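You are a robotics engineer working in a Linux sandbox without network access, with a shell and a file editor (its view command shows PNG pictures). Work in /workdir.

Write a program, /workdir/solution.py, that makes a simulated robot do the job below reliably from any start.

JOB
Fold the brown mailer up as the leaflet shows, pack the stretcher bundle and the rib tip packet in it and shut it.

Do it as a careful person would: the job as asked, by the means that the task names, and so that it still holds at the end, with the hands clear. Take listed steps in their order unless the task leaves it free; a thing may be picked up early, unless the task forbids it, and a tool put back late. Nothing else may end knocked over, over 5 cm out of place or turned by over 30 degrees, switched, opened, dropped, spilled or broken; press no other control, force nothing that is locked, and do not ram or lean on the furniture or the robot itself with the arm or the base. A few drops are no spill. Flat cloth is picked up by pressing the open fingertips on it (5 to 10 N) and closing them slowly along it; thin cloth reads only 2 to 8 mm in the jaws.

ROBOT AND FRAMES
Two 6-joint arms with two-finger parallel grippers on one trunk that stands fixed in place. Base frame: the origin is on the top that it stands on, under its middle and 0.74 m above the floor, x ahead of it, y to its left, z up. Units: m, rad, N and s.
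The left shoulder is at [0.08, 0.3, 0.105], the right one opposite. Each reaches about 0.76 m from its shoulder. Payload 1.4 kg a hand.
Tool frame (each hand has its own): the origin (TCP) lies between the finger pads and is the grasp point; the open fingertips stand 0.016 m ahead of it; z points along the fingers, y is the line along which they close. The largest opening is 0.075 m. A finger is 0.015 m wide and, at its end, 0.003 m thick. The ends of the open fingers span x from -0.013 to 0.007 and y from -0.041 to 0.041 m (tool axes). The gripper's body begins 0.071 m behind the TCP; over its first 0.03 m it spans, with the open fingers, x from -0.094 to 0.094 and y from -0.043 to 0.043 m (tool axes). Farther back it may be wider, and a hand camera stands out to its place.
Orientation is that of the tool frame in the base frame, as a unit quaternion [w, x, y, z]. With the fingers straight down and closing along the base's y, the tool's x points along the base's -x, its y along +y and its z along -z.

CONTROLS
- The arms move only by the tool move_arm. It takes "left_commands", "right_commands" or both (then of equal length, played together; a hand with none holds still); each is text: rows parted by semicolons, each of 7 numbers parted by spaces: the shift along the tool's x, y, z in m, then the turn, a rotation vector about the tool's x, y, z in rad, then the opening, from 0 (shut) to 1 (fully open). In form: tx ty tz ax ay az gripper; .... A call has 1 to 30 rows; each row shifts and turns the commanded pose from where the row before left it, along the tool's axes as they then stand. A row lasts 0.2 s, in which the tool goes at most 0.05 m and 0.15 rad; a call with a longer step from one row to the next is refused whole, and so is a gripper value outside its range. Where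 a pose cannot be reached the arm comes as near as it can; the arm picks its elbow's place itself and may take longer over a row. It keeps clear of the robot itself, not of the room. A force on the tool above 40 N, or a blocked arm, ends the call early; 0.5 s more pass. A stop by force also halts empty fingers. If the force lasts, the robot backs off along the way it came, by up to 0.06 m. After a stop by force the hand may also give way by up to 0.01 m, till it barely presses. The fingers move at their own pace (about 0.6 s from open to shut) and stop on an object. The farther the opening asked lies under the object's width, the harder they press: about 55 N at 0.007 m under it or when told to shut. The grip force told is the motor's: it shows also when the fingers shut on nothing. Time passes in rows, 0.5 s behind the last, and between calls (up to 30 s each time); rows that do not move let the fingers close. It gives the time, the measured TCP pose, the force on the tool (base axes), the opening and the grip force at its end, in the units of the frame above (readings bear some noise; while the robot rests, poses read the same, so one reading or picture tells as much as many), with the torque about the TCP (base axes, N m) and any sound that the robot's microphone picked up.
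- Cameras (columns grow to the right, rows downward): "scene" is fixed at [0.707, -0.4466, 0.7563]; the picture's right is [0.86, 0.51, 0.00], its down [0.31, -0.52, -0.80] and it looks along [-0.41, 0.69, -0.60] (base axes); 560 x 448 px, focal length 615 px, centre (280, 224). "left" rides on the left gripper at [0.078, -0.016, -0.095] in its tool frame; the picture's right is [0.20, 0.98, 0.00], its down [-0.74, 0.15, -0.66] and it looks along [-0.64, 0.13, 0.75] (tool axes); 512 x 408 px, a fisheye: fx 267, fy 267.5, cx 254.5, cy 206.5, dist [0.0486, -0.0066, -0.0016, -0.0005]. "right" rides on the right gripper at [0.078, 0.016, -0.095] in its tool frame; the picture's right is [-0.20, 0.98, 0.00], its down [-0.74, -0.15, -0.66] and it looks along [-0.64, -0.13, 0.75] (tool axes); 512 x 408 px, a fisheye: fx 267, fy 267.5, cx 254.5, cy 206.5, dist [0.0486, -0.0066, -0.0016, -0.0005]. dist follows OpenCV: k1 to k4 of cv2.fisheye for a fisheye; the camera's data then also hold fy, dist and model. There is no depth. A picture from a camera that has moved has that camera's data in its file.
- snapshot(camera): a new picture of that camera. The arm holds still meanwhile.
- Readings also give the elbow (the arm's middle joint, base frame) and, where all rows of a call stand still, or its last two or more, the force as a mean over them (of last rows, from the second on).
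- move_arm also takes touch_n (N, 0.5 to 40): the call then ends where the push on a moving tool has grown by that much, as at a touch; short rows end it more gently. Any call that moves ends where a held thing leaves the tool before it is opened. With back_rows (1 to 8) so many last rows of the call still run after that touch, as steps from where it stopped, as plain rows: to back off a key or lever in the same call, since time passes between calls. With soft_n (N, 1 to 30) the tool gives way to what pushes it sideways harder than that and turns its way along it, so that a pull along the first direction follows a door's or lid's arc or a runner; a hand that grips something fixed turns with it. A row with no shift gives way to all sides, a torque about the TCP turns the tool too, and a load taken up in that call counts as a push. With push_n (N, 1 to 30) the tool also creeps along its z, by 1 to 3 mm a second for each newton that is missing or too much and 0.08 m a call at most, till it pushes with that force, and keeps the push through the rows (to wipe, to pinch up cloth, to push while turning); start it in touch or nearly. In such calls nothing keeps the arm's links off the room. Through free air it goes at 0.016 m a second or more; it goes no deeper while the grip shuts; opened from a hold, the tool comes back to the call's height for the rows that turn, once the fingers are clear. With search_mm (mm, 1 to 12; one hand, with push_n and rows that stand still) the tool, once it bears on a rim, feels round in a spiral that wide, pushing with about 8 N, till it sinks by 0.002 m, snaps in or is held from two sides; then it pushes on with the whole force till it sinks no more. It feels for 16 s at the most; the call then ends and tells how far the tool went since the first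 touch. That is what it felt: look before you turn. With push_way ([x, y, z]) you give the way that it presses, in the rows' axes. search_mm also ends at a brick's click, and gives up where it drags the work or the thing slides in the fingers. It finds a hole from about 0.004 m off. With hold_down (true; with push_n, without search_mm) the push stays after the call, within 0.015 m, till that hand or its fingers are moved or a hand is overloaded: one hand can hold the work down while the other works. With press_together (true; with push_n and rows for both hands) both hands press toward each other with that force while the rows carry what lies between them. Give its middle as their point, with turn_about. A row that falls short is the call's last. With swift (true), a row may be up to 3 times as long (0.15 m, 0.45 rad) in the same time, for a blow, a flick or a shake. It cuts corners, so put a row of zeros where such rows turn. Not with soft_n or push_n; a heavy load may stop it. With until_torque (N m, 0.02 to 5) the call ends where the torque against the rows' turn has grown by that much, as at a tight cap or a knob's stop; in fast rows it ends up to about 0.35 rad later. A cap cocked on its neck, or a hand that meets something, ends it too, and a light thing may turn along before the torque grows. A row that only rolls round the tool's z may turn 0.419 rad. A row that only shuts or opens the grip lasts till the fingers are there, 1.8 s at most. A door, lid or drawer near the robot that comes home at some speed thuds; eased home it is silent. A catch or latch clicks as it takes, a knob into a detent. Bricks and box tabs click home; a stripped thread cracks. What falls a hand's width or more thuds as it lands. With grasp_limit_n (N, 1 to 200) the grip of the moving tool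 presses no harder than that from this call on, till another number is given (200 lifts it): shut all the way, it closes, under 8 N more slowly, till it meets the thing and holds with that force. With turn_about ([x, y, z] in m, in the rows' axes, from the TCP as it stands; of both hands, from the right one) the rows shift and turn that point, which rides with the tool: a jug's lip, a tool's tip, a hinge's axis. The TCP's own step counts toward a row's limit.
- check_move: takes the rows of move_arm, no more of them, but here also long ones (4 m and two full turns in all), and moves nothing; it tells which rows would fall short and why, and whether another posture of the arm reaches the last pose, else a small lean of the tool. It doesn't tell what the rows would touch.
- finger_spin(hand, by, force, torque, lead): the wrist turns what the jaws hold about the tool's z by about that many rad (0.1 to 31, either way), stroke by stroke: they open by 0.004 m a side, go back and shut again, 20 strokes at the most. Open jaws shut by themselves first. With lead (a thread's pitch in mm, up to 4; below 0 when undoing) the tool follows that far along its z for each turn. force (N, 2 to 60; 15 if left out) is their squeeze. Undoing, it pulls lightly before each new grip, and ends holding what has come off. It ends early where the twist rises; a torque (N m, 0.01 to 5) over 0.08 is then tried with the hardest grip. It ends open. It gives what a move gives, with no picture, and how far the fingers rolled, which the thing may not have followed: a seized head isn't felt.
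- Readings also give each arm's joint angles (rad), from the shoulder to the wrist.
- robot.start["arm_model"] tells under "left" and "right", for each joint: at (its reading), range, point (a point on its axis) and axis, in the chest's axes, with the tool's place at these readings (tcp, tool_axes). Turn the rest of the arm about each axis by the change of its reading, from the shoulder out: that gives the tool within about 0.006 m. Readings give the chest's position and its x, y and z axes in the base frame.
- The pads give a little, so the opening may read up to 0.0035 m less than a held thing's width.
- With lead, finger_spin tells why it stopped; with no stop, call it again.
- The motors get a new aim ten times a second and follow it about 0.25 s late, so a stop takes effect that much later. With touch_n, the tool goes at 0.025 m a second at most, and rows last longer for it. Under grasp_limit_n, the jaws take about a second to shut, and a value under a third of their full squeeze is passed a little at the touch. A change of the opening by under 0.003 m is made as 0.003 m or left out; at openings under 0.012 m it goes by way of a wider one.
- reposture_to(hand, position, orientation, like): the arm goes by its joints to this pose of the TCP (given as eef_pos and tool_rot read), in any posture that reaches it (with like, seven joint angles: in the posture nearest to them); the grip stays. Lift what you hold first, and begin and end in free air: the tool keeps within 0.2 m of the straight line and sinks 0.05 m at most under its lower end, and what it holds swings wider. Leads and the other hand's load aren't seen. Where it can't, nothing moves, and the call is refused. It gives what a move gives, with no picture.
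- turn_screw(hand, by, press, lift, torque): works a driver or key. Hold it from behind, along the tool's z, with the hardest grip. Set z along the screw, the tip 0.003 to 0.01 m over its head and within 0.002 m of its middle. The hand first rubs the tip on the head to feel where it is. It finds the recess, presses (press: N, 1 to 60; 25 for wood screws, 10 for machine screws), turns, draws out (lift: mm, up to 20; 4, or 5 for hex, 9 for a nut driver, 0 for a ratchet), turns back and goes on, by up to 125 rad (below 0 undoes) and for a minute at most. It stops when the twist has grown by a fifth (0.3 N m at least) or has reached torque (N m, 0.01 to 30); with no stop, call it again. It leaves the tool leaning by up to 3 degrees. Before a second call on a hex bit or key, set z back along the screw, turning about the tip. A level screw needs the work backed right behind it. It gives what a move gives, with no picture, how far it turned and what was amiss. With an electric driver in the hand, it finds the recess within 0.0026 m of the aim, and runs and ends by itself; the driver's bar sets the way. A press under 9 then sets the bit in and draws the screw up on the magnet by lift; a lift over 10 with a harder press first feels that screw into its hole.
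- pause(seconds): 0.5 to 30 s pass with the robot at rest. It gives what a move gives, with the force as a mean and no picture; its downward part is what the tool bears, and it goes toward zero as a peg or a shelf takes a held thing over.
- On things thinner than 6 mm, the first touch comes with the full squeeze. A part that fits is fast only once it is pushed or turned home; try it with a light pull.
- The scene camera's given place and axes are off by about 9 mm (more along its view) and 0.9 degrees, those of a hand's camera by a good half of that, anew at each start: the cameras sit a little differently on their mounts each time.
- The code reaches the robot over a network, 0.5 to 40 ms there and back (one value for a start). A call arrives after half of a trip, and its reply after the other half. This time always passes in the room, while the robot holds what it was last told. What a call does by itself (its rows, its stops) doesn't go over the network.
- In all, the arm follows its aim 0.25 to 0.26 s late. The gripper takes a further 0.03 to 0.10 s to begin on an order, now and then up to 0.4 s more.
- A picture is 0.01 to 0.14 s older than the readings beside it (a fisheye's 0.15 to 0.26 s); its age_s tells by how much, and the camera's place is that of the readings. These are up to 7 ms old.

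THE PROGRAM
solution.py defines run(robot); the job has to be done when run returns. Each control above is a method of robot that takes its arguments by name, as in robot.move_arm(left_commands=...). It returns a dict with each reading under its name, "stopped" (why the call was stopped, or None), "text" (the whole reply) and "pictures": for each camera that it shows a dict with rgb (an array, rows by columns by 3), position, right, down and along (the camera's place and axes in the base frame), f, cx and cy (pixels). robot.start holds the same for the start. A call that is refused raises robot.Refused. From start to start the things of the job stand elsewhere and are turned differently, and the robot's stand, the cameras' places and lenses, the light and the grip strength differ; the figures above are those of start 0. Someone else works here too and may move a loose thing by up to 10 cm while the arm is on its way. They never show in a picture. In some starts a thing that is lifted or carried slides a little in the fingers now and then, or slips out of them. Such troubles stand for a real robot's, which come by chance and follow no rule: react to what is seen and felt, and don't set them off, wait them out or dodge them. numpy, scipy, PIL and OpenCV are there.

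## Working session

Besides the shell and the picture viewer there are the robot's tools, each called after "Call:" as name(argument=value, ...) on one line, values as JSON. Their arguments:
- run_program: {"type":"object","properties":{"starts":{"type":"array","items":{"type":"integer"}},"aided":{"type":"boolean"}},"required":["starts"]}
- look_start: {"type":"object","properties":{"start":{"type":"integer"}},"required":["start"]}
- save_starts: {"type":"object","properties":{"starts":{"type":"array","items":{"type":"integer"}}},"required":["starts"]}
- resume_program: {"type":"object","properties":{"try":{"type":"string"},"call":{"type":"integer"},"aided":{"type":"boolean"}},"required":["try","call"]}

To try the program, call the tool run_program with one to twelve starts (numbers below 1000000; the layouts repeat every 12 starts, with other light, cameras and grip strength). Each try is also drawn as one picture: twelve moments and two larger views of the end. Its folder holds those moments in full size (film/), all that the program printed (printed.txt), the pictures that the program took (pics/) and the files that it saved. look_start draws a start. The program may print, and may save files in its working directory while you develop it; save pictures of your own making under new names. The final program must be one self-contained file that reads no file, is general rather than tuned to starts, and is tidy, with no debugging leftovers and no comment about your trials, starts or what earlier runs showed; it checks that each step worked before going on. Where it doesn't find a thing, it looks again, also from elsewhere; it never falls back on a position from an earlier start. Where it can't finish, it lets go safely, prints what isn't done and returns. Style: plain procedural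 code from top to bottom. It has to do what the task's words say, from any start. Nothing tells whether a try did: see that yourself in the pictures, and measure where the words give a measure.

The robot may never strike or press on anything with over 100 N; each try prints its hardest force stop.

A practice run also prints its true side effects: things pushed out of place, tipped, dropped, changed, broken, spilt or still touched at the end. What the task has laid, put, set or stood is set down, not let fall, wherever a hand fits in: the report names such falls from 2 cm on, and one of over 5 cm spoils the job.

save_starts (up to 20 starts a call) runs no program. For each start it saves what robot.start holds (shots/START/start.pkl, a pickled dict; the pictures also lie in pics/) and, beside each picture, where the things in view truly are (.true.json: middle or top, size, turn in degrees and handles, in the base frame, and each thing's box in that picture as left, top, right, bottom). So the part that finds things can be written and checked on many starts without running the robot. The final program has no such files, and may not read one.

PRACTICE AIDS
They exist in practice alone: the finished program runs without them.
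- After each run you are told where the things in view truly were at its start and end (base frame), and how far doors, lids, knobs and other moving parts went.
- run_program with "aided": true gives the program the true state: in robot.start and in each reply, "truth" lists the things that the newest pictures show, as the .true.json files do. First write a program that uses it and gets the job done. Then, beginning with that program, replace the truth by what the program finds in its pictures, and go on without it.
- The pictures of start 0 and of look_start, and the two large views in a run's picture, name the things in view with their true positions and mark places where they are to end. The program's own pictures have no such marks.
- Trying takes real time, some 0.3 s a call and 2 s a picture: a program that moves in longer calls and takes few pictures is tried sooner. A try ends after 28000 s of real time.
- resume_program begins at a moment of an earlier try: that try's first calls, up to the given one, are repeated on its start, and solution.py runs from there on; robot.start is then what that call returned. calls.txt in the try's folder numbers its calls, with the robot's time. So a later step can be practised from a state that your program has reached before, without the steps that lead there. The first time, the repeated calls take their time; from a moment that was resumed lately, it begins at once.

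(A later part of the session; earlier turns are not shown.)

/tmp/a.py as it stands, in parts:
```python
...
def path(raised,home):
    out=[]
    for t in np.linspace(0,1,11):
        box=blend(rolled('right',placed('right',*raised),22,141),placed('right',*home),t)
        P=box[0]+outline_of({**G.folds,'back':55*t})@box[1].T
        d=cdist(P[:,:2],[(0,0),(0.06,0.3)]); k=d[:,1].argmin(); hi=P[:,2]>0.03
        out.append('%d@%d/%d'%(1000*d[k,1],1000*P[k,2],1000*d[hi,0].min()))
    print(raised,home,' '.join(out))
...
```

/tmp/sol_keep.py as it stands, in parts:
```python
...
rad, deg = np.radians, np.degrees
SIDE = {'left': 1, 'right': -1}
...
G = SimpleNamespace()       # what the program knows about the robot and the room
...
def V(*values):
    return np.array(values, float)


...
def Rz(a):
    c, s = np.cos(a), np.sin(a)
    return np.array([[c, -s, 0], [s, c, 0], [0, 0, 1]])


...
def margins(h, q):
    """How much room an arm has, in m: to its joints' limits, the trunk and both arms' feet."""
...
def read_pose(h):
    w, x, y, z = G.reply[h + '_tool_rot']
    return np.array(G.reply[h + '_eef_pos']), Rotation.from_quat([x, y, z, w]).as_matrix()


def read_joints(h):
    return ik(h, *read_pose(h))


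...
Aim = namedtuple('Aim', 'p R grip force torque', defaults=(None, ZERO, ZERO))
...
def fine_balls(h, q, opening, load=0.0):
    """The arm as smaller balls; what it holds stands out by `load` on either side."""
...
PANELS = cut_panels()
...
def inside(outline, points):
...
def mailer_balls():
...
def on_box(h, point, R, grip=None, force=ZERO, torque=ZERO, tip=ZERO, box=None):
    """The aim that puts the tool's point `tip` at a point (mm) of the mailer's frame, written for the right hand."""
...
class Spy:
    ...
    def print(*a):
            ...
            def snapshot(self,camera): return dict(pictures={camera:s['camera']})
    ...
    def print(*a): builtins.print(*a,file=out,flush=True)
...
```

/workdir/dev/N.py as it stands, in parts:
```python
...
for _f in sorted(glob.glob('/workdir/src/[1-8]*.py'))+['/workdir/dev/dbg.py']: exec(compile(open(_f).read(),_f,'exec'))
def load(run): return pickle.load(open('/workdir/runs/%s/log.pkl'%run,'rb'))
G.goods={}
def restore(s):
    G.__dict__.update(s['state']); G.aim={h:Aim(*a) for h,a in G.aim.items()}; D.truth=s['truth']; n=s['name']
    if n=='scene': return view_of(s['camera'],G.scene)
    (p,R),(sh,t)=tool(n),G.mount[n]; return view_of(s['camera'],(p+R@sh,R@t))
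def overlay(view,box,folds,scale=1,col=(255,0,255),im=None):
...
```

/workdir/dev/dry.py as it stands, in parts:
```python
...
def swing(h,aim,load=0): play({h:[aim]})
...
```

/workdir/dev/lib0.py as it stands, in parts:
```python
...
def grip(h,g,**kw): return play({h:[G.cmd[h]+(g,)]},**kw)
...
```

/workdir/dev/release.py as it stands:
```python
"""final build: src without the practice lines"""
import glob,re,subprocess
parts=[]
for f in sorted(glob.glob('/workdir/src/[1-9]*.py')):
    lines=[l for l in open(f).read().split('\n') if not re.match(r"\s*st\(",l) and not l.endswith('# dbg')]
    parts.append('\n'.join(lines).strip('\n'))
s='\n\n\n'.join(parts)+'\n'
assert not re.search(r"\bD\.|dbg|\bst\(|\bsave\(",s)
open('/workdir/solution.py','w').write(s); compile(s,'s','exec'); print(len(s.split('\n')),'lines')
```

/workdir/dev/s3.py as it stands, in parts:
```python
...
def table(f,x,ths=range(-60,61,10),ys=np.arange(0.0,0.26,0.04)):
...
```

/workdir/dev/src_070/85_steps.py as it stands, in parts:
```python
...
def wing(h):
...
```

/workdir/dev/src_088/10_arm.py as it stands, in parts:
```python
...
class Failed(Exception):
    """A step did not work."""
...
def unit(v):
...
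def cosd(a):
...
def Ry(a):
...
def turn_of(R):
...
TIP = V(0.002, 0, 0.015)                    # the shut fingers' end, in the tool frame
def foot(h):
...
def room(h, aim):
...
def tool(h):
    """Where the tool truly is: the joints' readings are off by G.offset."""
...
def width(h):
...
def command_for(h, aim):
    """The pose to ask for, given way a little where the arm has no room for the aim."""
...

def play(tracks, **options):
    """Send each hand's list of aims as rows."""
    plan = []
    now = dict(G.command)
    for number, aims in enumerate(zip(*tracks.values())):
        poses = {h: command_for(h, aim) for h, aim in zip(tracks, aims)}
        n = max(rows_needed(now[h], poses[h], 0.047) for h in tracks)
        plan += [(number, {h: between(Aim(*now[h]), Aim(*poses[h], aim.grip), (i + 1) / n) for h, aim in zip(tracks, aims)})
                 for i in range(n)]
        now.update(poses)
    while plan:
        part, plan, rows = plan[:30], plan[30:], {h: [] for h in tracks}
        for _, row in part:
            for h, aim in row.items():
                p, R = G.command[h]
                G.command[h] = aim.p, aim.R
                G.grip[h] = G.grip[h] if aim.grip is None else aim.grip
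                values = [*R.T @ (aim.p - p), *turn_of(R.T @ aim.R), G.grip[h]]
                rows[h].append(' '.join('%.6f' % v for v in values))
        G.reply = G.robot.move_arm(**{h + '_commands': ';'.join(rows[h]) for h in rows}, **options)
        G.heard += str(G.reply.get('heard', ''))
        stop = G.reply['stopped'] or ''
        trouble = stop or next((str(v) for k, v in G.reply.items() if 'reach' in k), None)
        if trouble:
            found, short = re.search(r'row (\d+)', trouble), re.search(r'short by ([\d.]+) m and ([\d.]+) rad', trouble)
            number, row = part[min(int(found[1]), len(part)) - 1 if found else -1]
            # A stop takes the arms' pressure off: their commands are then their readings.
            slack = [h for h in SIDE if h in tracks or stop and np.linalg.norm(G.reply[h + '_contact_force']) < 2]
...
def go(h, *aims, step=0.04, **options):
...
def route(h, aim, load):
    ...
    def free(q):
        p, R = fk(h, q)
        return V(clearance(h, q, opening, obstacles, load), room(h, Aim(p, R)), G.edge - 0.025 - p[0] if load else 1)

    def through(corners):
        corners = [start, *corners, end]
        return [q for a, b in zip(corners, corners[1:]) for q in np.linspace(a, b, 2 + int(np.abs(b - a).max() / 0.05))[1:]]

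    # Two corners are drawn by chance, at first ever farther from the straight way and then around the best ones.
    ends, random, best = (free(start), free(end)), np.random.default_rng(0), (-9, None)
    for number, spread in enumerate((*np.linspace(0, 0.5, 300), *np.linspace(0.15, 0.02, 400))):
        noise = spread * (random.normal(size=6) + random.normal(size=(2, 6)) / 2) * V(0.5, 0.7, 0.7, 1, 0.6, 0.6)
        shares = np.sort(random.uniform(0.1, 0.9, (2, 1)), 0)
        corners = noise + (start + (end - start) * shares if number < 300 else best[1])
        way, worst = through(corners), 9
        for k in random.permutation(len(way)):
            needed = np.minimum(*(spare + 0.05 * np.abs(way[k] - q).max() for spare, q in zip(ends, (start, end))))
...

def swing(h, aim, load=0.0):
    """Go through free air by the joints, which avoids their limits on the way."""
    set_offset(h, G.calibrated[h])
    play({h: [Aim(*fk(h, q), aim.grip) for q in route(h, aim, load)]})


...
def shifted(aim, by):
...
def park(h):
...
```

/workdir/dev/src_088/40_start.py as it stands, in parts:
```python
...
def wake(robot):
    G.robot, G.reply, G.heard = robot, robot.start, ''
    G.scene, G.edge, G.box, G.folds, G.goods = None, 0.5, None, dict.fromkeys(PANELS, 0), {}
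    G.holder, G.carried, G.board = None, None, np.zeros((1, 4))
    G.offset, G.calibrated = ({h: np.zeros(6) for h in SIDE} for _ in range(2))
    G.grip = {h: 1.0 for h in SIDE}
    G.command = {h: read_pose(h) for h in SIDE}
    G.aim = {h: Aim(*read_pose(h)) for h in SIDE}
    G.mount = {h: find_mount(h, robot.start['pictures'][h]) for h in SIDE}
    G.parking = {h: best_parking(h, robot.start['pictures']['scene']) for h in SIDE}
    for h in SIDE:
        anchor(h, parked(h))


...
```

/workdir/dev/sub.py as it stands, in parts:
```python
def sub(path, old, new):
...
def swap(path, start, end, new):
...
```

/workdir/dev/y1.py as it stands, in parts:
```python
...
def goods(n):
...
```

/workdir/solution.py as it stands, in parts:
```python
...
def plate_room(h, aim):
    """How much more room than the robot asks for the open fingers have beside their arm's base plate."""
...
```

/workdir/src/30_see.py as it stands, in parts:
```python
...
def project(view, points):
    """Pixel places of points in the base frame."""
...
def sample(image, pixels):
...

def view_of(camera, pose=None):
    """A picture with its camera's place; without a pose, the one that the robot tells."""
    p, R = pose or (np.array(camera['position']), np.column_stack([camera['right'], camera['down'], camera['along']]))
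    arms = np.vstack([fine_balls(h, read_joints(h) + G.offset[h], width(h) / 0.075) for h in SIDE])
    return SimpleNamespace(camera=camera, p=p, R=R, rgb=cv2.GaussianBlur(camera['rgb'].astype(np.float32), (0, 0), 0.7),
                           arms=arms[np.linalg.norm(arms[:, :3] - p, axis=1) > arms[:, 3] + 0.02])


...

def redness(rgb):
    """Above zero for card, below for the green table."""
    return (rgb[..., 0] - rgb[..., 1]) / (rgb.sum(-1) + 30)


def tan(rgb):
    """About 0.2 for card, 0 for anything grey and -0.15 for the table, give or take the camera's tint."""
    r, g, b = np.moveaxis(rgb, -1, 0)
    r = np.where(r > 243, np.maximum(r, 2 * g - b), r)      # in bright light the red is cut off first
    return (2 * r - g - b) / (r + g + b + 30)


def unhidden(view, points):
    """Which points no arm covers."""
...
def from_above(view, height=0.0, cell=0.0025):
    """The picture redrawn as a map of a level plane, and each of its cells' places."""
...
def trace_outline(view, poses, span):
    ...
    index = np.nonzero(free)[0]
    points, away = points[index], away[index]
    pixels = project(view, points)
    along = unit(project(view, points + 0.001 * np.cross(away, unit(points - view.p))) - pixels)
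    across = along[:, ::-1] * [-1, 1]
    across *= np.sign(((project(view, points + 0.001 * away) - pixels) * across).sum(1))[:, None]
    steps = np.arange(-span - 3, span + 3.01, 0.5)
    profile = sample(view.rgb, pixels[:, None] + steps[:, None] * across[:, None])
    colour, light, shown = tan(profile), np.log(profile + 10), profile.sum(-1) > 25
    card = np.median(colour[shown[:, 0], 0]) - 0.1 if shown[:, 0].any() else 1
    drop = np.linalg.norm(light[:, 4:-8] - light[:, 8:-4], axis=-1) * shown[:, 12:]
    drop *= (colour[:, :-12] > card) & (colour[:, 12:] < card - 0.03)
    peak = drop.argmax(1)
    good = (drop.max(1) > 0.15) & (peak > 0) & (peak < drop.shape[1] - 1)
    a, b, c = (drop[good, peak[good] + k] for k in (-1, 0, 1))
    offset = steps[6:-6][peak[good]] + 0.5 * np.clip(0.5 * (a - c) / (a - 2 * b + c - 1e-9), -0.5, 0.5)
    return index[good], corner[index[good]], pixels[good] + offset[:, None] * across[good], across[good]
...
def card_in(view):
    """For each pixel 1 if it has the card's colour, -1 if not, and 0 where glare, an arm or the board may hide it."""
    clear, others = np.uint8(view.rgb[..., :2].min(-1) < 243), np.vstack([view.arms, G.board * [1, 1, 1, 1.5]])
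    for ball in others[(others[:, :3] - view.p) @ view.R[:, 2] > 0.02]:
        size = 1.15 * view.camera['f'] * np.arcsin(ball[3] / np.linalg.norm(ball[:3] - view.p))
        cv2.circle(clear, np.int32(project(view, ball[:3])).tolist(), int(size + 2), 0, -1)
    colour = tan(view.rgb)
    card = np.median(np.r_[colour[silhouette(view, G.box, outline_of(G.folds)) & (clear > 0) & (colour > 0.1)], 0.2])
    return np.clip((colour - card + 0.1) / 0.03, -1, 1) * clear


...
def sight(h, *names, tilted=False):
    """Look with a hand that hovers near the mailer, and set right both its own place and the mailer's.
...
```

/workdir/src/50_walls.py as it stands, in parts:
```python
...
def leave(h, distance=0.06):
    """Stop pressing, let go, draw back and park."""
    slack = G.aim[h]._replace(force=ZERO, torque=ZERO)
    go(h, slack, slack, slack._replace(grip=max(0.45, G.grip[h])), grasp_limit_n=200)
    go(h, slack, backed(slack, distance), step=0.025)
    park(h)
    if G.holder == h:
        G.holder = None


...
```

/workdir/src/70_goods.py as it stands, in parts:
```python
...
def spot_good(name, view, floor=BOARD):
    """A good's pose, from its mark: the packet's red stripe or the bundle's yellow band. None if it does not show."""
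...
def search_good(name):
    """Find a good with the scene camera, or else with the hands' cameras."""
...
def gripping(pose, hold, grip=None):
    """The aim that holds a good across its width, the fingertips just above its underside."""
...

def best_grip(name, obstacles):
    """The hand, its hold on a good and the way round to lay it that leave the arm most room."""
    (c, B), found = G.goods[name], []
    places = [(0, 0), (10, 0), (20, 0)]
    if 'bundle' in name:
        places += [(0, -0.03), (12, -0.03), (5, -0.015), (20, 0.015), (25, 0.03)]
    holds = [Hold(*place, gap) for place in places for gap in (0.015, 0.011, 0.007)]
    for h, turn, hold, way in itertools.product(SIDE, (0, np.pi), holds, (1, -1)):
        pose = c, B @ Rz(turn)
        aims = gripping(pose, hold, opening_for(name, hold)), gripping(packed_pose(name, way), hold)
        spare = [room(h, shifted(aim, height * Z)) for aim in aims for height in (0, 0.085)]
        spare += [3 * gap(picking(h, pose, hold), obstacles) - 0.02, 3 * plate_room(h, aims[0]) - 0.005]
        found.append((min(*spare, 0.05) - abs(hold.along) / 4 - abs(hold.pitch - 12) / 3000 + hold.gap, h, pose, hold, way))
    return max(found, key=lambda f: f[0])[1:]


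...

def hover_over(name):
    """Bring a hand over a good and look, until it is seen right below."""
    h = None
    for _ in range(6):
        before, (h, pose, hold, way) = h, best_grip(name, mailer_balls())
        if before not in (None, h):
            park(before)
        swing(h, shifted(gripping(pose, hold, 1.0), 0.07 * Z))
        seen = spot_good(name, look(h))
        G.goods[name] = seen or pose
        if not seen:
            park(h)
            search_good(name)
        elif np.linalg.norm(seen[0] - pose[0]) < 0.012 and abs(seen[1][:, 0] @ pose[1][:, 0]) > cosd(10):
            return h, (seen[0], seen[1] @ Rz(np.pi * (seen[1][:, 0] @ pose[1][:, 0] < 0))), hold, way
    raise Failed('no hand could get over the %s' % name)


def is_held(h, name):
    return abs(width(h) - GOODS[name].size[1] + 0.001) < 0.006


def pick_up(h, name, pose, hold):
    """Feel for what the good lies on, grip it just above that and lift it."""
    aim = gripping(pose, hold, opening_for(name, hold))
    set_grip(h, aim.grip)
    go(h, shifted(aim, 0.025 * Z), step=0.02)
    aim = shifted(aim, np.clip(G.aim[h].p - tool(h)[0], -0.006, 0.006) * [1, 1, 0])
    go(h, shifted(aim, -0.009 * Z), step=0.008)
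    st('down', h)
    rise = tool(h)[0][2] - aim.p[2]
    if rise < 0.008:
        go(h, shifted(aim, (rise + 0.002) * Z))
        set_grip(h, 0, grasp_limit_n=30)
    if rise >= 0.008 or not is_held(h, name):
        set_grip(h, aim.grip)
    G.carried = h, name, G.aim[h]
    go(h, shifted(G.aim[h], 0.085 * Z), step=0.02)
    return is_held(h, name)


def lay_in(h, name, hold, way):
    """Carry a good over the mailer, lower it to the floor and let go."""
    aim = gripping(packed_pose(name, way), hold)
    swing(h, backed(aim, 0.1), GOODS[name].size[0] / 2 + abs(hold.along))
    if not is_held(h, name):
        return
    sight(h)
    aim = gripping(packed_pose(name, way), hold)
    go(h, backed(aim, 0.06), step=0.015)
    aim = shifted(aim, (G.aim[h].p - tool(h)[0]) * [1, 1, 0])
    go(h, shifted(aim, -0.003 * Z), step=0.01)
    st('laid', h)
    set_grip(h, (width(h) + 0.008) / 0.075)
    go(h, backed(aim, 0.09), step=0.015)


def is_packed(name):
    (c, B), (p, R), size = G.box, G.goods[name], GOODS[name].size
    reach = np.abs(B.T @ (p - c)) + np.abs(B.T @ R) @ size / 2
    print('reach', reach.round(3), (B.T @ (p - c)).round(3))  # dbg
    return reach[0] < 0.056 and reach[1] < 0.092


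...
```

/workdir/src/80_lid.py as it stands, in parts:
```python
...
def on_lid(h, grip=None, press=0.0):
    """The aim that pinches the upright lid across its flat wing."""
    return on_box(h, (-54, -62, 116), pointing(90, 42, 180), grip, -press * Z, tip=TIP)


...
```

```bash
cd /workdir && cat > dev/c22.py <<'E'
"""colour casts"""
import sys; sys.path.insert(0,'/workdir/dev')
from N import *
import os
rows={c:[] for c in ('scene','left','right')}
for k in sorted(map(int,os.listdir('/workdir/shots'))):
    s=pickle.load(open('/workdir/shots/%d/start.pkl'%k,'rb')); G.reply=s; G.offset={h:np.zeros(6) for h in SIDE}
    T=json.load(open('/workdir/shots/%d/pics/000_scene.true.json'%k)); T=T if isinstance(T,list) else T.get('things',T)
    m=[t for t in T if t['name']=='brown mailer'][0]; box=(V(*m['centre'])*[1,1,0],Rz(rad(m['yaw']-90)))
    for c in rows:
        v=view_of(s['pictures'][c]); rgb,pts=from_above(v,cell=0.005); rgb=rgb.reshape(-1,3); pts=pts.reshape(-1,3)
        ok=(pts[:,0]>0.12)&(pts[:,0]<0.29)&(np.abs(pts[:,1])<0.55)&(rgb.sum(1)>30); rgb,pts=rgb[ok],pts[ok]
        ok=unhidden(v,pts); rgb,pts=rgb[ok],pts[ok]; loc=(pts-box[0])@box[1]
        on=np.any([inside(P.outline,loc) for P in PANELS.values()],0)
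        off=(np.linalg.norm(loc,axis=1)>0.27)&(pts[:,1]*np.sign(box[0][1])<0) if c=='scene' else ~on
        if c=='scene':
            b=np.vstack([fine_balls(h,read_joints(h),1.0)[-14:] for h in SIDE])[:,:3]; g=sample(v.rgb,project(v,b[None]))[0]; g=g[g.sum(1)>10]
        else: g=v.rgb[330:400,170:340].reshape(-1,3)
        ch=lambda a: np.log(np.median((a[:,[0,2]]+1)/(a[:,[1]]+1),0)) if len(a)>5 else V(np.nan,np.nan)
        rows[c].append(np.r_[k,ch(g),ch(rgb[off]),ch(rgb[on]),ch(v.rgb.reshape(-1,3)[v.rgb.reshape(-1,3).sum(1)>60]),np.median(g)])
np.set_printoptions(precision=2,suppress=True,linewidth=150)
for c,a in rows.items():
    a=np.array(a); print(c,'grey r,b | table | card | all | level')
    for q in (0,5,50,95,100): print(q,np.nanpercentile(a[:,1:],q,axis=0))
    print('109',a[a[:,0]==109][0,1:])
    for n,j in (('grey',1),('all',7)):
        d=a[:,3:7]-np.tile(a[:,j:j+2],2); print(' minus',n,np.nanpercentile(d,(0,5,50,95,100),axis=0).T.round(2).tolist())
    d=a[:,5:7]-a[:,3:5]; print(' card-table',np.nanpercentile(d,(0,5,50,95,100),axis=0).T.round(2).tolist())
E
python3 dev/c22.py
```

```text
scene grey r,b | table | card | all | level
0 [-0.08 -0.18 -0.35 -0.36  0.1  -0.39 -0.04 -0.16 33.02]
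5 [-0.03 -0.14 -0.31 -0.3   0.13 -0.37 -0.01 -0.14 36.91]
50 [ 0.04 -0.06 -0.21 -0.22  0.18 -0.31  0.04 -0.08 48.66]
95 [ 0.12 -0.01  0.04 -0.    0.24 -0.26  0.1  -0.02 66.34]
100 [ 0.23  0.03  0.23  0.03  0.33 -0.23  0.22 -0.   98.02]
109 [ 0.23 -0.13 -0.05 -0.3   0.33 -0.36  0.22 -0.13 48.06]
 minus grey [[-0.33, -0.3, -0.27, 0.02, 0.17], [-0.27, -0.21, -0.16, 0.04, 0.12], [0.1, 0.12, 0.14, 0.18, 0.22], [-0.31, -0.27, -0.24, -0.21, -0.16]]
 minus all [[-0.32, -0.31, -0.28, 0.01, 0.17], [-0.29, -0.22, -0.15, 0.07, 0.12], [0.11, 0.12, 0.13, 0.17, 0.19], [-0.3, -0.26, -0.23, -0.21, -0.17]]
 card-table [[-0.06, 0.13, 0.41, 0.46, 0.5], [-0.35, -0.29, -0.08, -0.03, 0.06]]
left grey r,b | table | card | all | level
0 [-0.06 -0.25 -0.31 -0.41 -0.31 -0.38 -0.21 -0.36 24.12]
5 [-0.01 -0.19 -0.27 -0.38 -0.21 -0.36 -0.13 -0.23 32.87]
50 [ 0.06 -0.11 -0.18 -0.25  0.16 -0.29  0.05 -0.07 40.07]
95 [ 0.19 -0.03  0.29 -0.16  0.21 -0.22  0.13  0.01 50.54]
100 [ 0.28  0.01  0.35 -0.14  0.29 -0.18  0.22  0.05 63.34]
109 [ 0.04 -0.05  0.23 -0.26   nan   nan  0.03  0.02 38.38]
 minus grey [[-0.41, -0.33, -0.26, 0.21, 0.22], [-0.28, -0.24, -0.12, -0.09, -0.03], [-0.29, -0.28, 0.1, 0.13, 0.14], [-0.23, -0.22, -0.18, -0.12, -0.1]]
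 minus all [[-0.31, -0.3, -0.23, 0.2, 0.26], [-0.36, -0.29, -0.17, 0.0, 0.01], [-0.3, -0.29, 0.11, 0.34, 0.36], [-0.28, -0.26, -0.16, -0.05, -0.01]]
 card-table [[-0.43, -0.41, 0.37, 0.39, 0.39], [-0.1, -0.09, -0.06, 0.1, 0.12]]
right grey r,b | table | card | all | level
0 [-0.09 -0.29 -0.29 -0.28 -0.24 -0.28 -0.05 -0.14 24.61]
5 [-0.01 -0.18 -0.26 -0.27 -0.23 -0.28  0.01 -0.11 26.51]
50 [ 0.05 -0.11  0.05 -0.05 -0.12 -0.24  0.06 -0.05 34.4 ]
95 [ 0.15 -0.04  0.11  0.01  0.2  -0.22  0.11  0.01 44.28]
100 [ 0.18  0.03  0.16  0.1   0.2  -0.22  0.12  0.08 46.16]
109 [ 0.14 -0.12 -0.21 -0.22   nan   nan  0.1  -0.03 30.79]
 minus grey [[-0.39, -0.33, 0.0, 0.04, 0.05], [-0.15, -0.12, 0.06, 0.1, 0.15], [-0.27, -0.27, -0.18, 0.09, 0.1], [-0.15, -0.15, -0.12, -0.09, -0.08]]
 minus all [[-0.33, -0.32, 0.0, 0.01, 0.06], [-0.2, -0.19, 0.0, 0.02, 0.04], [-0.29, -0.29, -0.19, 0.1, 0.1], [-0.21, -0.21, -0.17, -0.16, -0.16]]
 card-table [[0.02, 0.02, 0.12, 0.42, 0.42], [-0.04, -0.04, -0.0, 0.01, 0.01]]
```

```bash
cd /workdir && rm -rf dev/src_091 && cp -r src dev/src_091 && cd dev && cat > e1.py <<'E'
from sub import *
# white balance
swap('30_see.py','def view_of(camera, pose=None):','def redness(rgb):','''def find_gains(name, camera):
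    """The gains that take a camera's tint away, judged by its own grey gripper or else by the whole room."""
    pixels = (camera['rgb'][330:400, 170:340] if name in SIDE else camera['rgb']).reshape(-1, 3) + 1.0
    return np.float32(V(1.05, 1, 0.91) / np.median(pixels / pixels[:, 1:2], 0))


def view_of(camera, pose=None, gains=1):
    """A picture with its camera's place; without a pose, the one that the robot tells."""
    p, R = pose or (np.array(camera['position']), np.column_stack([camera['right'], camera['down'], camera['along']]))
    arms = np.vstack([fine_balls(h, read_joints(h) + G.offset[h], width(h) / 0.075) for h in SIDE])
    rgb = gains * cv2.GaussianBlur(camera['rgb'].astype(np.float32), (0, 0), 0.7)
    return SimpleNamespace(camera=camera, p=p, R=R, rgb=rgb, glare=243 * gains,
                           arms=arms[np.linalg.norm(arms[:, :3] - p, axis=1) > arms[:, 3] + 0.02])


def look(name):
    camera = G.robot.snapshot(camera=name)['pictures'][name]
    if name == 'scene':
        return view_of(camera, G.scene, G.gains[name])
    (p, R), (shift, turn) = tool(name), G.mount[name]
    return view_of(camera, (p + R @ shift, R @ turn), G.gains[name])


''')
sub('30_see.py','''def tan(rgb):
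    """About 0.2 for card, 0 for anything grey and -0.15 for the table, give or take the camera's tint."""''','''def tan(rgb, glare):
    """About 0.2 for card, 0 for anything grey and -0.15 for the table."""''')
sub('30_see.py','np.where(r > 243, np.maximum(r, 2 * g - b), r)      #','np.where(r > glare[0], np.maximum(r, 2 * g - b), r)     #')
sub('30_see.py','tan(profile),','tan(profile, view.glare),')
sub('30_see.py','colour = tan(view.rgb)','colour = tan(view.rgb, view.glare)')
sub('30_see.py','np.uint8(view.rgb[..., :2].min(-1) < 243)','np.uint8((view.rgb < view.glare)[..., :2].any(-1))')
sub('40_start.py',"    G.mount = {","    G.gains = {name: find_gains(name, camera) for name, camera in robot.start['pictures'].items()}\n    G.mount = {")
# release
sub('50_walls.py','''    go(h, slack, slack, slack._replace(grip=max(0.45, G.grip[h])), grasp_limit_n=200)''',
'''    opening = np.clip(G.grip[h] or width(h) / 0.075 + 0.3, 0.45, 1)
    go(h, slack, slack, slack._replace(grip=opening), grasp_limit_n=200)''')
# lid pinch
sub('80_lid.py','''"""The aim that pinches the upright lid across its flat wing."""
    return on_box(h, (-54, -62, 116)''','''"""The aim that pinches the upright lid across its flat wing, whose rim has to stay clear of the fingers' sliders."""
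    return on_box(h, (-54, -68, 124)''')
# rows and the robot's own test
sub('10_arm.py','''def play(tracks, **options):''','''def row_text(start, end, grip):
    (p, R), (q, Q) = start, end
    return ' '.join('%.6f' % v for v in (*R.T @ (q - p), *turn_of(R.T @ Q), grip))


def can_reach(h, *aims):
    """Whether the robot's own test lets a hand go through some aims, with its fingers as they stand."""
    poses = [G.command[h]] + [command_for(h, aim) for aim in aims]
    rows = ';'.join(row_text(a, b, G.grip[h]) for a, b in zip(poses, poses[1:]))
    return 'short by' not in G.robot.check_move(**{h + '_commands': rows})['text']


def play(tracks, **options):''')
sub('10_arm.py','''                p, R = G.command[h]
                G.command[h] = aim.p, aim.R
                G.grip[h] = G.grip[h] if aim.grip is None else aim.grip
                values = [*R.T @ (aim.p - p), *turn_of(R.T @ aim.R), G.grip[h]]
                rows[h].append(' '.join('%.6f' % v for v in values))
''','''                G.grip[h] = G.grip[h] if aim.grip is None else aim.grip
                rows[h].append(row_text(G.command[h], aim[:2], G.grip[h]))
                G.command[h] = aim[:2]
''')
swap('10_arm.py','''    # Two corners are drawn by chance''','def swing(h, aim, load=0.0):','''    def search(random):
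        """Two corners are drawn by chance, at first ever farther from the straight way and then around the best ones."""
        best = -9, None
        for number, spread in enumerate((*np.linspace(0, 0.5, 300), *np.linspace(0.15, 0.02, 400))):
            noise = spread * (random.normal(size=6) + random.normal(size=(2, 6)) / 2) * V(0.5, 0.7, 0.7, 1, 0.6, 0.6)
            shares = np.sort(random.uniform(0.1, 0.9, (2, 1)), 0)
            corners = noise + (start + (end - start) * shares if number < 300 else best[1])
            way, worst = through(corners), 9
            for k in random.permutation(len(way)):
                needed = np.minimum(*(spare + 0.05 * np.abs(way[k] - q).max() for spare, q in zip(ends, (start, end))))
                worst = min(worst, (free(way[k]) - np.minimum(needed, 0.025)).min())
                if worst < best[0]:
                    break
            best = max(best, (worst, corners), key=lambda found: found[0])
            if best[0] > -0.003:
                break
        return best

    ends, best = (free(start), free(end)), (-9, None)
    for seed in range(5):
        if best[0] < -0.011:
            best = max(best, search(np.random.default_rng(seed)), key=lambda found: found[0])
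    if best[0] < -0.011: print('   tight route', h, round(1000 * best[0]), (1000 * np.array(ends)).round().tolist())  # dbg
    if load and best[0] < -0.022:
        raise Failed('the %s hand finds no free way for its load' % h)
    return through(best[1])[::-2][::-1]


''')
sub('10_arm.py','G.edge - 0.025 - p[0] if load else 1','G.edge - p[0] if load else 1')
E
python3 e1.py && cat sub.py && cd .. && python3 - <<'E'
import re
s=open('dev/N.py').read()
s=s.replace("""    if n=='scene': return view_of(s['camera'],G.scene)
    (p,R),(sh,t)=tool(n),G.mount[n]; return view_of(s['camera'],(p+R@sh,R@t))""","""    G.gains=s['gains']
    if n=='scene': return view_of(s['camera'],G.scene,G.gains[n])
    (p,R),(sh,t)=tool(n),G.mount[n]; return view_of(s['camera'],(p+R@sh,R@t),G.gains[n])""")
s=s.replace("def load(run): return pickle.load(open('/workdir/runs/%s/log.pkl'%run,'rb'))","""def load(run):
    L=pickle.load(open('/workdir/runs/%s/log.pkl'%run,'rb'))
    g={c:find_gains(c,dict(rgb=cv2.imread('/workdir/runs/%s/pics/000_%s.png'%(run,c))[...,::-1])) for c in ('scene','left','right')} if L['shots'] and 'gains' not in L['shots'][0]['state'] else None
    for s in L['shots']: s['gains']=g or s['state']['gains']
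    return L""")
open('dev/N.py','w').write(s)
E
python3 dev/c21.py | grep -v "^   \["; cat dev/c10.py dev/c12.py; cat dev/dry.py | head -50
```

```text
def sub(path, old, new):
    path='/workdir/src/'+path; s=open(path).read(); assert s.count(old)==1,(path,old,s.count(old)); open(path,'w').write(s.replace(old,new))
def swap(path, start, end, new):
    path='/workdir/src/'+path; s=open(path).read(); a=s.index(start); b=s.index(end,a) if end else len(s); open(path,'w').write(s[:a]+new+s[b:])
091_start97 left Hold(pitch=12, along=-0.03, gap=0.015) -1 box [ 0.265 -0.019 -0.   ] 10.0 edge 0.295 good [0.05  0.156 0.018] 3.0
5.259701728820801
091_start65 left Hold(pitch=10, along=0, gap=0.015) -1 box [ 0.233  0.004 -0.   ] -15.0 edge 0.292 good [0.049 0.642 0.018] 78.0
3.2281296253204346
091_start61 left Hold(pitch=10, along=0, gap=0.007) -1 box [ 0.255 -0.028 -0.   ] 10.0 edge 0.298 good [0.056 0.15  0.018] 1.0
2.250051259994507
import sys,re,glob
tot=0
for pat in sys.argv[1:]:
  for f in sorted(glob.glob('/workdir/runs/%s*/log.txt'%pat)):
    step=''
    for l in open(f):
        if '== ' in l: step=l.split('== ')[1][:2]
        m=re.match(r' +(\d+) ([SLR]) (\d+)/(\d+) m([\d.]+) moved (\d+) err \[(.*?)\] (\S+)(.*)',l)
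        if 'NOT FOUND' in l: print(f.split('/')[-2],'after',step,l.strip())
        if m:
            tot+=1; e=[int(v) for v in m[7].split()]
            big=[x for x in re.findall(r'[A-Za-z]+[+-]\d+',m[9]) if abs(int(re.search(r'[+-]\d+',x)[0]))>22]
            if m[2]=='S' and (max(map(abs,e))>8 or abs(float(m[8]))>3) or max(map(abs,e))>14 or big: print(f.split('/')[-2],'after',step,l.strip()[:130])
print(tot)
# spot_good on all saved shots of the goods steps
import sys; sys.path.insert(0,'/workdir/dev')
from N import *
from multiprocessing import Pool
def one(run):
    out=[]
    try: L=load(run)
    except Exception as e: return out
    for s in L['shots']:
        if not ('good' in s['tag'] or 'packet' in s['tag'] or 'bundle' in s['tag'] or s['tag']=='start') or not s['truth'] or 'edge' not in s['state'] or s['state'].get('scene') is None: continue
        try: view=restore(s)
        except Exception as e: continue
        for name in GOODS:
            t=s['truth'].get(name)
            if not t: continue
            c=V(*t['centre'])+getattr(G,'dbg_shift',0)
            if c[2]>0.03: continue
            inbox=c[2]<0.0155
            uv=project(view,c[None])[0]; H,W=view.rgb.shape[:2]
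            hid=first_hit(panel_poses(G.box,G.folds),view.p,unit(c+0.009*Z-view.p)[None])[1][0]<np.linalg.norm(c+0.009*Z-view.p)-0.005
            vis=bool(30<uv[0]<W-30 and 30<uv[1]<H-30 and unhidden(view,c[None])[0] and not hid and (s['name']=='scene' or np.linalg.norm(c-view.p)<0.25))
            f=spot_good(name,view,CARD if inbox and s['name']!='scene' else BOARD)
            e=np.linalg.norm((f[0]-c)[:2]) if f else None
            out.append((run,s['n'],s['name']=='scene',name,bool(inbox),vis,e))
    return out
if __name__=='__main__':
    runs=[r.split('/')[-1] for p in sys.argv[1:] for r in sorted(glob.glob('/workdir/runs/%s_start*'%p))]
    R=[x for o in Pool(12).map(one,runs) for x in o]
    pickle.dump(R,open('/tmp/c12.pkl','wb'))
    for name in GOODS:
      for sc in (True,False):
        for ib in (False,True):
            S=[r for r in R if r[2]==sc and r[3]==name and r[4]==ib]
            v=[r for r in S if r[5]]
            print(name,'scene' if sc else 'hand','box' if ib else 'board','visible',len(v),'missed',[(r[0][:3]+r[0][9:],r[1]) for r in v if r[6] is None][:8],sum(r[6] is None for r in v),'wrong',[(r[0][:3]+r[0][9:],r[1],round(1000*r[6])) for r in S if r[6] and r[6]>0.03])
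"""dry run of the steps on each layout: reach, arm-arm gap, gap to the goods board"""
import sys
from N import *
import N
LAY={0:(.405,.257,.204,52,(.125,.55,-177),(.268,.552,94)),1:(.305,.209,-.174,92,(.059,.146,-179),(.202,.144,92)),2:(.355,.21,.158,59,(.123,.602,104),(.154,.462,15)),
3:(.355,.202,.228,82,(.144,.534,-124),(.228,.649,147)),4:(.355,.231,.214,75,(.092,.596,126),(.172,.478,37)),5:(.308,.166,.118,87,(.071,.634,77),(.034,.496,-12)),
6:(.358,.213,.127,96,(.155,.599,43),(.048,.504,-46)),7:(.358,.179,.129,113,(.109,.504,-178),(.252,.505,93)),8:(.405,.236,.198,77,(.196,.577,160),(.329,.523,71)),
9:(.405,.242,.159,69,(.211,.468,-124),(.296,.584,147)),10:(.355,.238,-.134,110,(.125,.153,-172),(.267,.168,99)),11:(.355,.242,.194,78,(.154,.603,115),(.21,.471,26))}
REC=[]
def play(tracks,**o):
    for aims in zip(*tracks.values()):
        for h,a in zip(tracks,aims):
            G.aim[h]=a._replace(grip=None); G.grip[h]=G.grip[h] if a.grip is None else a.grip
        REC.append((D.tag,sys._getframe(1).f_code.co_name if sys._getframe(1).f_code.co_name not in('move',) else sys._getframe(3).f_code.co_name,tuple(tracks),dict(G.aim),dict(G.grip),G.box,dict(G.folds)))
    G.heard+='click'
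    return True
def swing(h,aim,load=0): play({h:[aim]})
N.play=play; N.swing=swing; N.park=lambda h:swing(h,parked(h)); N.tool=lambda h:G.aim[h][:2]; N.width=lambda h:0.075*G.grip[h] or 0.007; N.observe=lambda *a,**k:None; N.look=lambda n:None; N.sight=N.check_pinch=N.search_good=N.find_mailer=lambda *a,**k:None; N.follow=lambda h,aims,*a:N.go(h,*aims) or True; G.robot=SimpleNamespace(pause=lambda **k:{'left_gripper_force':0,'right_gripper_force':0}); N.drag_to_edge=lambda:setattr(G,'box',N.edge_place()); N.st=lambda *a:None; N.print=lambda *a,**k:PL.append('%s %d,%d,%d:%d'%(D.tag[4:],*a[1][:2],a[2],a[3])) if 'place' in a[0] and (a[3] or a[2]) else None; PL=[]
def board(k):
    b,p=LAY[k][4:]; B=Rz(rad(b[2])); c=V(b[0],b[1],0)-0.045*B[:,0]-V(0.01,0,0); return c,B
def setup(k):
    e,x,y,yaw,b,p=LAY[k]; G.edge=e-0.008; G.box=(V(x-0.01,y,0),Rz(rad(yaw-90))); G.folds=dict.fromkeys(PANELS,0); G.holder=None; PL.clear(); G.first='right' if y>0 else 'left'; G.heard=''
    G.parking=dict(left=50,right=50); G.offset={h:np.zeros(6) for h in SIDE}; G.aim={h:parked(h) for h in SIDE}; G.grip={h:1.0 for h in SIDE}
    G.goods={'rib tip packet':(V(p[0]-.01,p[1],.019),Rz(rad(p[2]))),'stretcher bundle':(V(b[0]-.01,b[1],.018),Rz(rad(b[2])))}; find_goods()
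    REC.clear()
def board_balls(k,goods):
    c,B=board(k); g=np.stack(np.meshgrid(np.linspace(-.13,.13,27),np.linspace(-.05,.05,11),0.004),-1).reshape(-1,3)
    out=[np.column_stack([c+g@B.T,np.full(len(g),.005)])]
    for n,(p,R) in goods.items():
        s=GOODS[n].size; g=np.stack(np.meshgrid(np.linspace(-s[0]/2+.005,s[0]/2-.005,14),np.linspace(-s[1]/2+.005,s[1]/2-.005,4),.004),-1).reshape(-1,3)
        out.append(np.column_stack([p+g@R.T,np.full(len(g),.005)]))
    return np.vstack(out)
def run_layout(k,steps=None,detail=False):
    setup(k); goods=dict(G.goods)
    tags=[]
    for n,step,args,_ in N.steps():
        D.tag=n; tags.append(n)
        if step is N.pack_good:
            name=max(G.goods,key=finger_room); set_down_at(OTHER[G.first], packing_place())
            h,pose,hold,way=best_grip(name,mailer_balls())
            for a in (gripping(pose,hold,.6),gripping(packed_pose(name,way),hold)): play({h:[shifted(a,0.085*Z),a]})
            swing(h,parked(h)); del G.goods[name]; continue
        try: step(*args)
        except Failed as e: print('fail',n,e)
    out={}
    for tag,fn,hands,aims,grips,box,folds in REC:
        o=out.setdefault(tag,[(9,''),(9,''),(9,''),9]); G.box,G.folds=box,folds
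        packed=tags.index(tag)>=8
        bb=board_balls(k,{} if packed else goods)
        for h in hands:
```

```bash
cd /workdir && cat > dev/c23.py <<'E'
import sys; sys.path.insert(0,'/workdir/dev')
from N import *
G.offset={h:np.zeros(6) for h in SIDE}
for run,ns in (('091_start97',(300,301,302,303,305,326,327,329)),('091_start85',(298,299,300,302)),('091_start61',(283,284,285,286,287))):
    L=load(run)
    for e in L['log']:
        if e['n'] in ns:
            G.reply=e['r']; h='left'; p,R=read_pose(h); q=read_joints(h)
            print(run[9:],e['n'],(1000*p).round(),'cmd',(1000*e['command'][h][0]).round(),'w',round(1000*width(h)),'x',R[:,0].round(2),'plate',round(1000*plate_room(h,Aim(p,R,width(h)/0.075))),'margins',(1000*margins(h,q)[12:]).round(),deg(q).round(),[v[-60:] for k,v in e['r'].items() if 'reach' in k] and 'REFUSED' or '')
E
python3 dev/c23.py; cat runs/089_start61/printed.txt runs/090_*/printed.txt | cut -c1-150 | head -36
```

```text
97 300 [ 37. 140.  98.] cmd [ 37. 143.  96.] w 52 x [-0.98 -0.2  -0.05] plate 35 margins [ 25.  10. 291.] [ 86. -28. 131.  75.  93.  97.] 
97 301 [ 36. 148.  52.] cmd [ 37. 148.  51.] w 52 x [-0.99 -0.11 -0.06] plate 2 margins [ 27.   8. 295.] [ 86. -28. 142.  65.  93.  92.] 
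97 302 [ 36. 146.  45.] cmd [ 39. 148.  17.] w 52 x [-0.99 -0.1  -0.05] plate 1 margins [ 27.   9. 294.] [ 86. -28. 143.  63.  93.  92.] REFUSED
97 303 [ 36. 146.  45.] cmd [ 39. 148.  17.] w 52 x [-0.99 -0.1  -0.05] plate 1 margins [ 27.   9. 294.] [ 86. -28. 143.  63.  93.  92.] REFUSED
97 305 [ 36. 146.  45.] cmd [ 39. 148.  17.] w 52 x [-0.99 -0.1  -0.05] plate 1 margins [ 27.   9. 294.] [ 86. -28. 143.  63.  93.  91.] REFUSED
97 326 [ 46. 148.  54.] cmd [ 48. 150.  51.] w 36 x [-0.98 -0.12 -0.15] plate 8 margins [ 21.   9. 292.] [ 88. -28. 141.  67.  98.  95.] 
97 327 [ 47. 149.  30.] cmd [ 49. 151.  17.] w 36 x [-0.98 -0.11 -0.15] plate 2 margins [ 20.   9. 291.] [ 88. -26. 145.  61.  98.  94.] REFUSED
97 329 [ 47. 143.  30.] cmd [ 49. 152.  32.] w 22 x [-0.98 -0.11 -0.14] plate 16 margins [ 19.  13. 288.] [ 88. -25. 145.  60.  98.  94.] REFUSED
85 298 [ 53. 146.  51.] cmd [ 52. 148.  50.] w 44 x [-0.98 -0.1  -0.15] plate 5 margins [ 26.   9. 293.] [ 86. -28. 141.  65.  99.  92.] 
85 299 [ 52. 147.  31.] cmd [ 51. 149.  17.] w 44 x [-0.98 -0.1  -0.15] plate 1 margins [ 25.   9. 293.] [ 86. -27. 145.  60.  99.  92.] REFUSED
85 300 [ 52. 147.  30.] cmd [ 51. 149.  17.] w 44 x [-0.98 -0.1  -0.15] plate 1 margins [ 25.   9. 293.] [ 86. -27. 145.  60.  99.  92.] REFUSED
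85 302 [ 52. 144.  30.] cmd [ 51. 149.  32.] w 24 x [-0.98 -0.1  -0.15] plate 13 margins [ 23.  11. 291.] [ 87. -26. 145.  59.  99.  92.] REFUSED
61 284 [ 52. 143.  99.] cmd [ 52. 141.  97.] w 44 x [-0.98 -0.12 -0.15] plate 34 margins [ 24.  12. 291.] [ 86. -28. 131.  76.  99.  93.] 
61 285 [ 52. 145.  56.] cmd [ 53. 144.  52.] w 44 x [-0.98 -0.09 -0.15] plate 8 margins [ 25.  10. 293.] [ 86. -28. 140.  66.  99.  91.] 
61 286 [ 53. 144.  30.] cmd [ 54. 143.  19.] w 44 x [-0.99 -0.08 -0.15] plate 3 margins [ 26.  11. 292.] [ 86. -27. 146.  59.  99.  90.] 
61 287 [ 53. 147.  31.] cmd [ 54. 143.  32.] w 44 x [-0.99 -0.08 -0.15] plate 1 margins [ 27.   9. 293.] [ 86. -27. 145.  59.  99.  90.] 
{'stopped': None, 'text': 'every row is in reach', 'every row is in reach': '', 'pictures': {}}
{'stopped': None, 'text': 'every row is in reach', 'every row is in reach': '', 'pictures': {}}
{'stopped': None, 'text': 'every row is in reach', 'every row is in reach': '', 'pictures': {}}
{'stopped': None, 'text': 'left hand would fall short: row 1 (row 1: joint 6 at its end (1 is at the shoulder); short by 0.001 m and 0.07 rad; another
{'stopped': None, 'text': 'every row is in reach', 'every row is in reach': '', 'pictures': {}}
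{'stopped': None, 'text': 'left hand would fall short: row 1 (row 1: joint 4 at its end (1 is at the shoulder); short by 0.011 m and 0.07 rad; another
1.0 0 0 0.3 4t:055 4t:054 4t:026 4t:014 ok ok ok 4t:042 4t:021 4t:008 ok ok ok ok
1.0 0 0 1.0 4t:055 4t:054 4t:026 4t:014 ok ok ok 4t:042 4t:021 4t:008 ok ok ok ok
1.0 0 12 0.3 4t:056 4t:055 4t:026 4t:014 ok ok ok 4t:04 4t:026 4t:016 4t:006 ok ok ok
1.0 0 12 1.0 4t:056 4t:055 4t:026 4t:014 ok ok ok 4t:04 4t:026 4t:016 4t:006 ok ok ok
1.0 180 12 0.3 4t:056 4t:055 4t:028 4t:014 ok ok ok 4t:053 4t:037 4t:021 4t:006 ok ok ok
1.0 180 12 1.0 4t:056 4t:055 4t:028 4t:014 ok ok ok 4t:053 4t:037 4t:021 4t:006 ok ok ok
1.0 180 0 0.3 4t:055 4t:054 4t:026 4t:014 ok ok ok 4t:049 4t:039 4t:027 4t:014 ok ok ok
1.0 180 0 1.0 4t:055 4t:054 4t:026 4t:014 ok ok ok 4t:049 4t:039 4t:027 4t:014 ok ok ok
0.3 0 0 0.3 ok ok ok ok ok ok ok ok ok ok ok ok ok ok
0.3 0 0 1.0 ok ok ok ok ok ok ok ok ok ok ok ok ok ok
0.3 0 12 0.3 ok ok ok ok ok ok ok ok ok ok ok ok ok ok
0.3 0 12 1.0 ok ok ok ok ok ok ok ok ok ok ok ok ok ok
0.3 180 12 0.3 ok ok ok ok ok ok ok ok ok ok ok ok ok ok
0.3 180 12 1.0 ok ok ok ok ok ok ok ok ok ok ok ok ok ok
0.3 180 0 0.3 ok ok ok ok ok ok ok ok ok ok ok ok ok ok
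0.3 180 0 1.0 ok ok ok ok ok ok ok ok ok ok ok ok ok ok
```

```bash
cd /workdir/dev && cat > e2.py <<'E'
from sub import *
swap('10_arm.py','def can_reach(h, *aims):','def play(tracks, **options):','')
swap('70_goods.py','def hover_over(name):','def is_held(h, name):','''def hover_over(name):
    """Bring a hand over a good and look, until the best grip on what it sees is right below."""
    h, pose, hold, way = best_grip(name, mailer_balls())
    for _ in range(6):
        before, aim = h, gripping(pose, hold, 1.0)
        swing(h, shifted(aim, 0.07 * Z))
        seen = spot_good(name, look(h))
        if seen:
            G.goods[name] = seen
        else:
            park(h)
            search_good(name)
        near = seen and np.linalg.norm(seen[0] - pose[0]) < 0.012 and abs(seen[1][:, 0] @ pose[1][:, 0]) > cosd(10)
        h, pose, hold, way = best_grip(name, mailer_balls(), (h, aim) if near else None)
        if near:
            return h, pose, hold, way
        if h != before:
            park(before)
    raise Failed('no hand could get over the %s' % name)


''')
sub('70_goods.py','''def best_grip(name, obstacles):
    """The hand, its hold on a good and the way round to lay it that leave the arm most room."""''','''def best_grip(name, obstacles, like=None):
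    """The hand, its hold on a good and the way round to lay it that leave the arm most room.

    With `like`, a hand and its aim, only that hand counts, and only turned about as it is there."""''')
sub('70_goods.py','''        spare = [room(h, shifted(aim, height * Z))''','''        if like and (h != like[0] or aims[0].R[:, 1] @ like[1].R[:, 1] < 0):
            continue
        spare = [room(h, shifted(aim, height * Z))''')
sub('70_goods.py','''    go(h, shifted(aim, -0.009 * Z), step=0.008)
''','''    aim = shifted(aim, max(0, 0.002 - plate_room(h, aim)) * unit((aim.p - foot(h)) * [1, 1, 0]))
    go(h, shifted(aim, 0.015 * Z), shifted(aim, -0.009 * Z), step=0.008)
''')
sub('70_goods.py','''def lay_in(h, name, hold, way):''','''def as_held(h, name, hold):
    """Look whether a good has slid along between the fingers, and give the hold as it is now."""
    p, R = tool(h)
    seen = spot_good(name, look(h), (p + R @ TIP)[2] - 0.003)
    along = (p + R @ TIP - seen[0]) @ R @ Ry(rad(hold.pitch - 180)) @ X if seen else hold.along
    print('   along %.0f of %.0f' % (1000 * along, 1000 * hold.along), bool(seen))  # dbg
    if abs(along - hold.along) < 0.012:
        return hold
    if abs(along) > 0.035:
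        raise Failed('the %s has slid in the fingers' % name)
    return hold._replace(along=along)


def lay_in(h, name, hold, way):''')
sub('70_goods.py','''    sight(h)
    aim = gripping(packed''','''    hold = as_held(h, name, hold)
    sight(h)
    aim = gripping(packed''')
sub('70_goods.py','''    reach = np.abs(B.T @ (p - c)) + np.abs(B.T @ R) @ size / 2
''','''    middle = np.abs(B.T @ (p - c))
    reach = middle + np.abs(B.T @ R) @ size / 2
''')
sub('70_goods.py','return reach[0] < 0.056 and reach[1] < 0.092','return middle[0] < 0.047 and reach[0] < 0.072 and reach[1] < 0.096')
E
python3 e2.py && cd .. && sed -n '/^def lay_in/,/^def is_packed/p' src/70_goods.py | tail -12 && grep -n "^D.tag\|^if __name" -A12 dev/dry.py | tail -16; (time python3 dev/c12.py 087 088 091) 2>&1 | cut -c1-250
```

```text
    hold = as_held(h, name, hold)
    sight(h)
    aim = gripping(packed_pose(name, way), hold)
    go(h, backed(aim, 0.06), step=0.015)
    aim = shifted(aim, (G.aim[h].p - tool(h)[0]) * [1, 1, 0])
    go(h, shifted(aim, -0.003 * Z), step=0.01)
    st('laid', h)
    set_grip(h, (width(h) + 0.008) / 0.075)
    go(h, backed(aim, 0.09), step=0.015)


def is_packed(name):
58:if __name__=='__main__':
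59-    for k in map(int,sys.argv[2:]):
60-        lim=float(sys.argv[1]); s=''
61-        for tag,o in run_layout(k).items():
62-            t=' '.join('%s %.0f(%s)'%(n,1000*v[0],v[1]) for n,v in zip(('room','apart','hand-board'),o[:3]) if 1000*v[0]<lim*(1 if n=='room' else 0.6))+(' box-board %.0f'%(1000*o[3]) if 1000*o[3]<lim*.6 else '')
63-            if t: s+='\n   '+tag+': '+t
64-        print('layout',k,'edge',LAY[k][0],s,'\n   places:',PL)
rib tip packet scene board visible 181 missed [('087170', 232), ('087171', 49), ('087171', 56), ('087171', 62), ('087173', 47), ('087175', 267), ('087179', 232), ('08865', 49)] 17 wrong []
rib tip packet scene box visible 145 missed [('08865', 278), ('08865', 279), ('08865', 297), ('08882', 259), ('08882', 260), ('08882', 277), ('091106', 266), ('09165', 277)] 29 wrong []
rib tip packet hand board visible 58 missed [] 0 wrong []
rib tip packet hand box visible 117 missed [('087170', 259), ('08861', 306), ('08873', 292), ('08885', 303), ('09161', 273), ('09165', 338), ('09165', 396), ('09165', 417)] 8 wrong [('087178', 269, 200), ('088178', 262, 197), ('08870', 254, 203), ('0
stretcher bundle scene board visible 271 missed [('08864', 255), ('091101', 259), ('091105', 258)] 3 wrong []
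stretcher bundle scene box visible 34 missed [('08864', 297), ('09165', 414), ('09165', 415), ('09165', 425), ('09165', 445)] 5 wrong []
stretcher bundle hand board visible 108 missed [] 0 wrong [('08885', 289, 35)]
stretcher bundle hand box visible 39 missed [('09165', 417)] 1 wrong []

real	1m53.401s
user	3m0.235s
sys	0m35.993s
```

```bash
cd /workdir
python3 dev/dry.py 12 1 10 5 2>&1 | cut -c1-220; python3 dev/release.py
```

```text
layout 1 edge 0.305 
   the right flap: room -1(r:lift_flap)
   the tuck flap: room 7(r:leave)
   the right wing: room 11(r:swing) 
   places: ['front wall 0,-20,0:-20', 'front wall 0,-20,0:-21', 'back wall 10,0,-5:-14', 'back wall 10,0,-5:-14', 'back wall 10,0,-5:-14', 'left ears 10,-20,-10:-32', 'left flap 10,-20,-10:-32', 'right ears 0,-60,-5:-62'
layout 10 edge 0.355  
   places: ['back wall 0,-40,10:-45', 'back wall 20,10,0:-22', 'back wall 0,-40,10:-45', 'back wall 20,10,0:-22', 'back wall 0,-40,10:-45', 'left ears 10,-40,-10:-46', 'left flap 10,-40,-10:-46', 'right ears 0,-40,-5:-41
layout 5 edge 0.308 
   the tuck flap: room 7(l:leave) 
   places: ['back wall 0,0,5:-10', 'back wall 0,0,5:-10', 'right flap 10,0,0:-10', 'tuck flap 0,-10,0:-10']
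2042 lines
```

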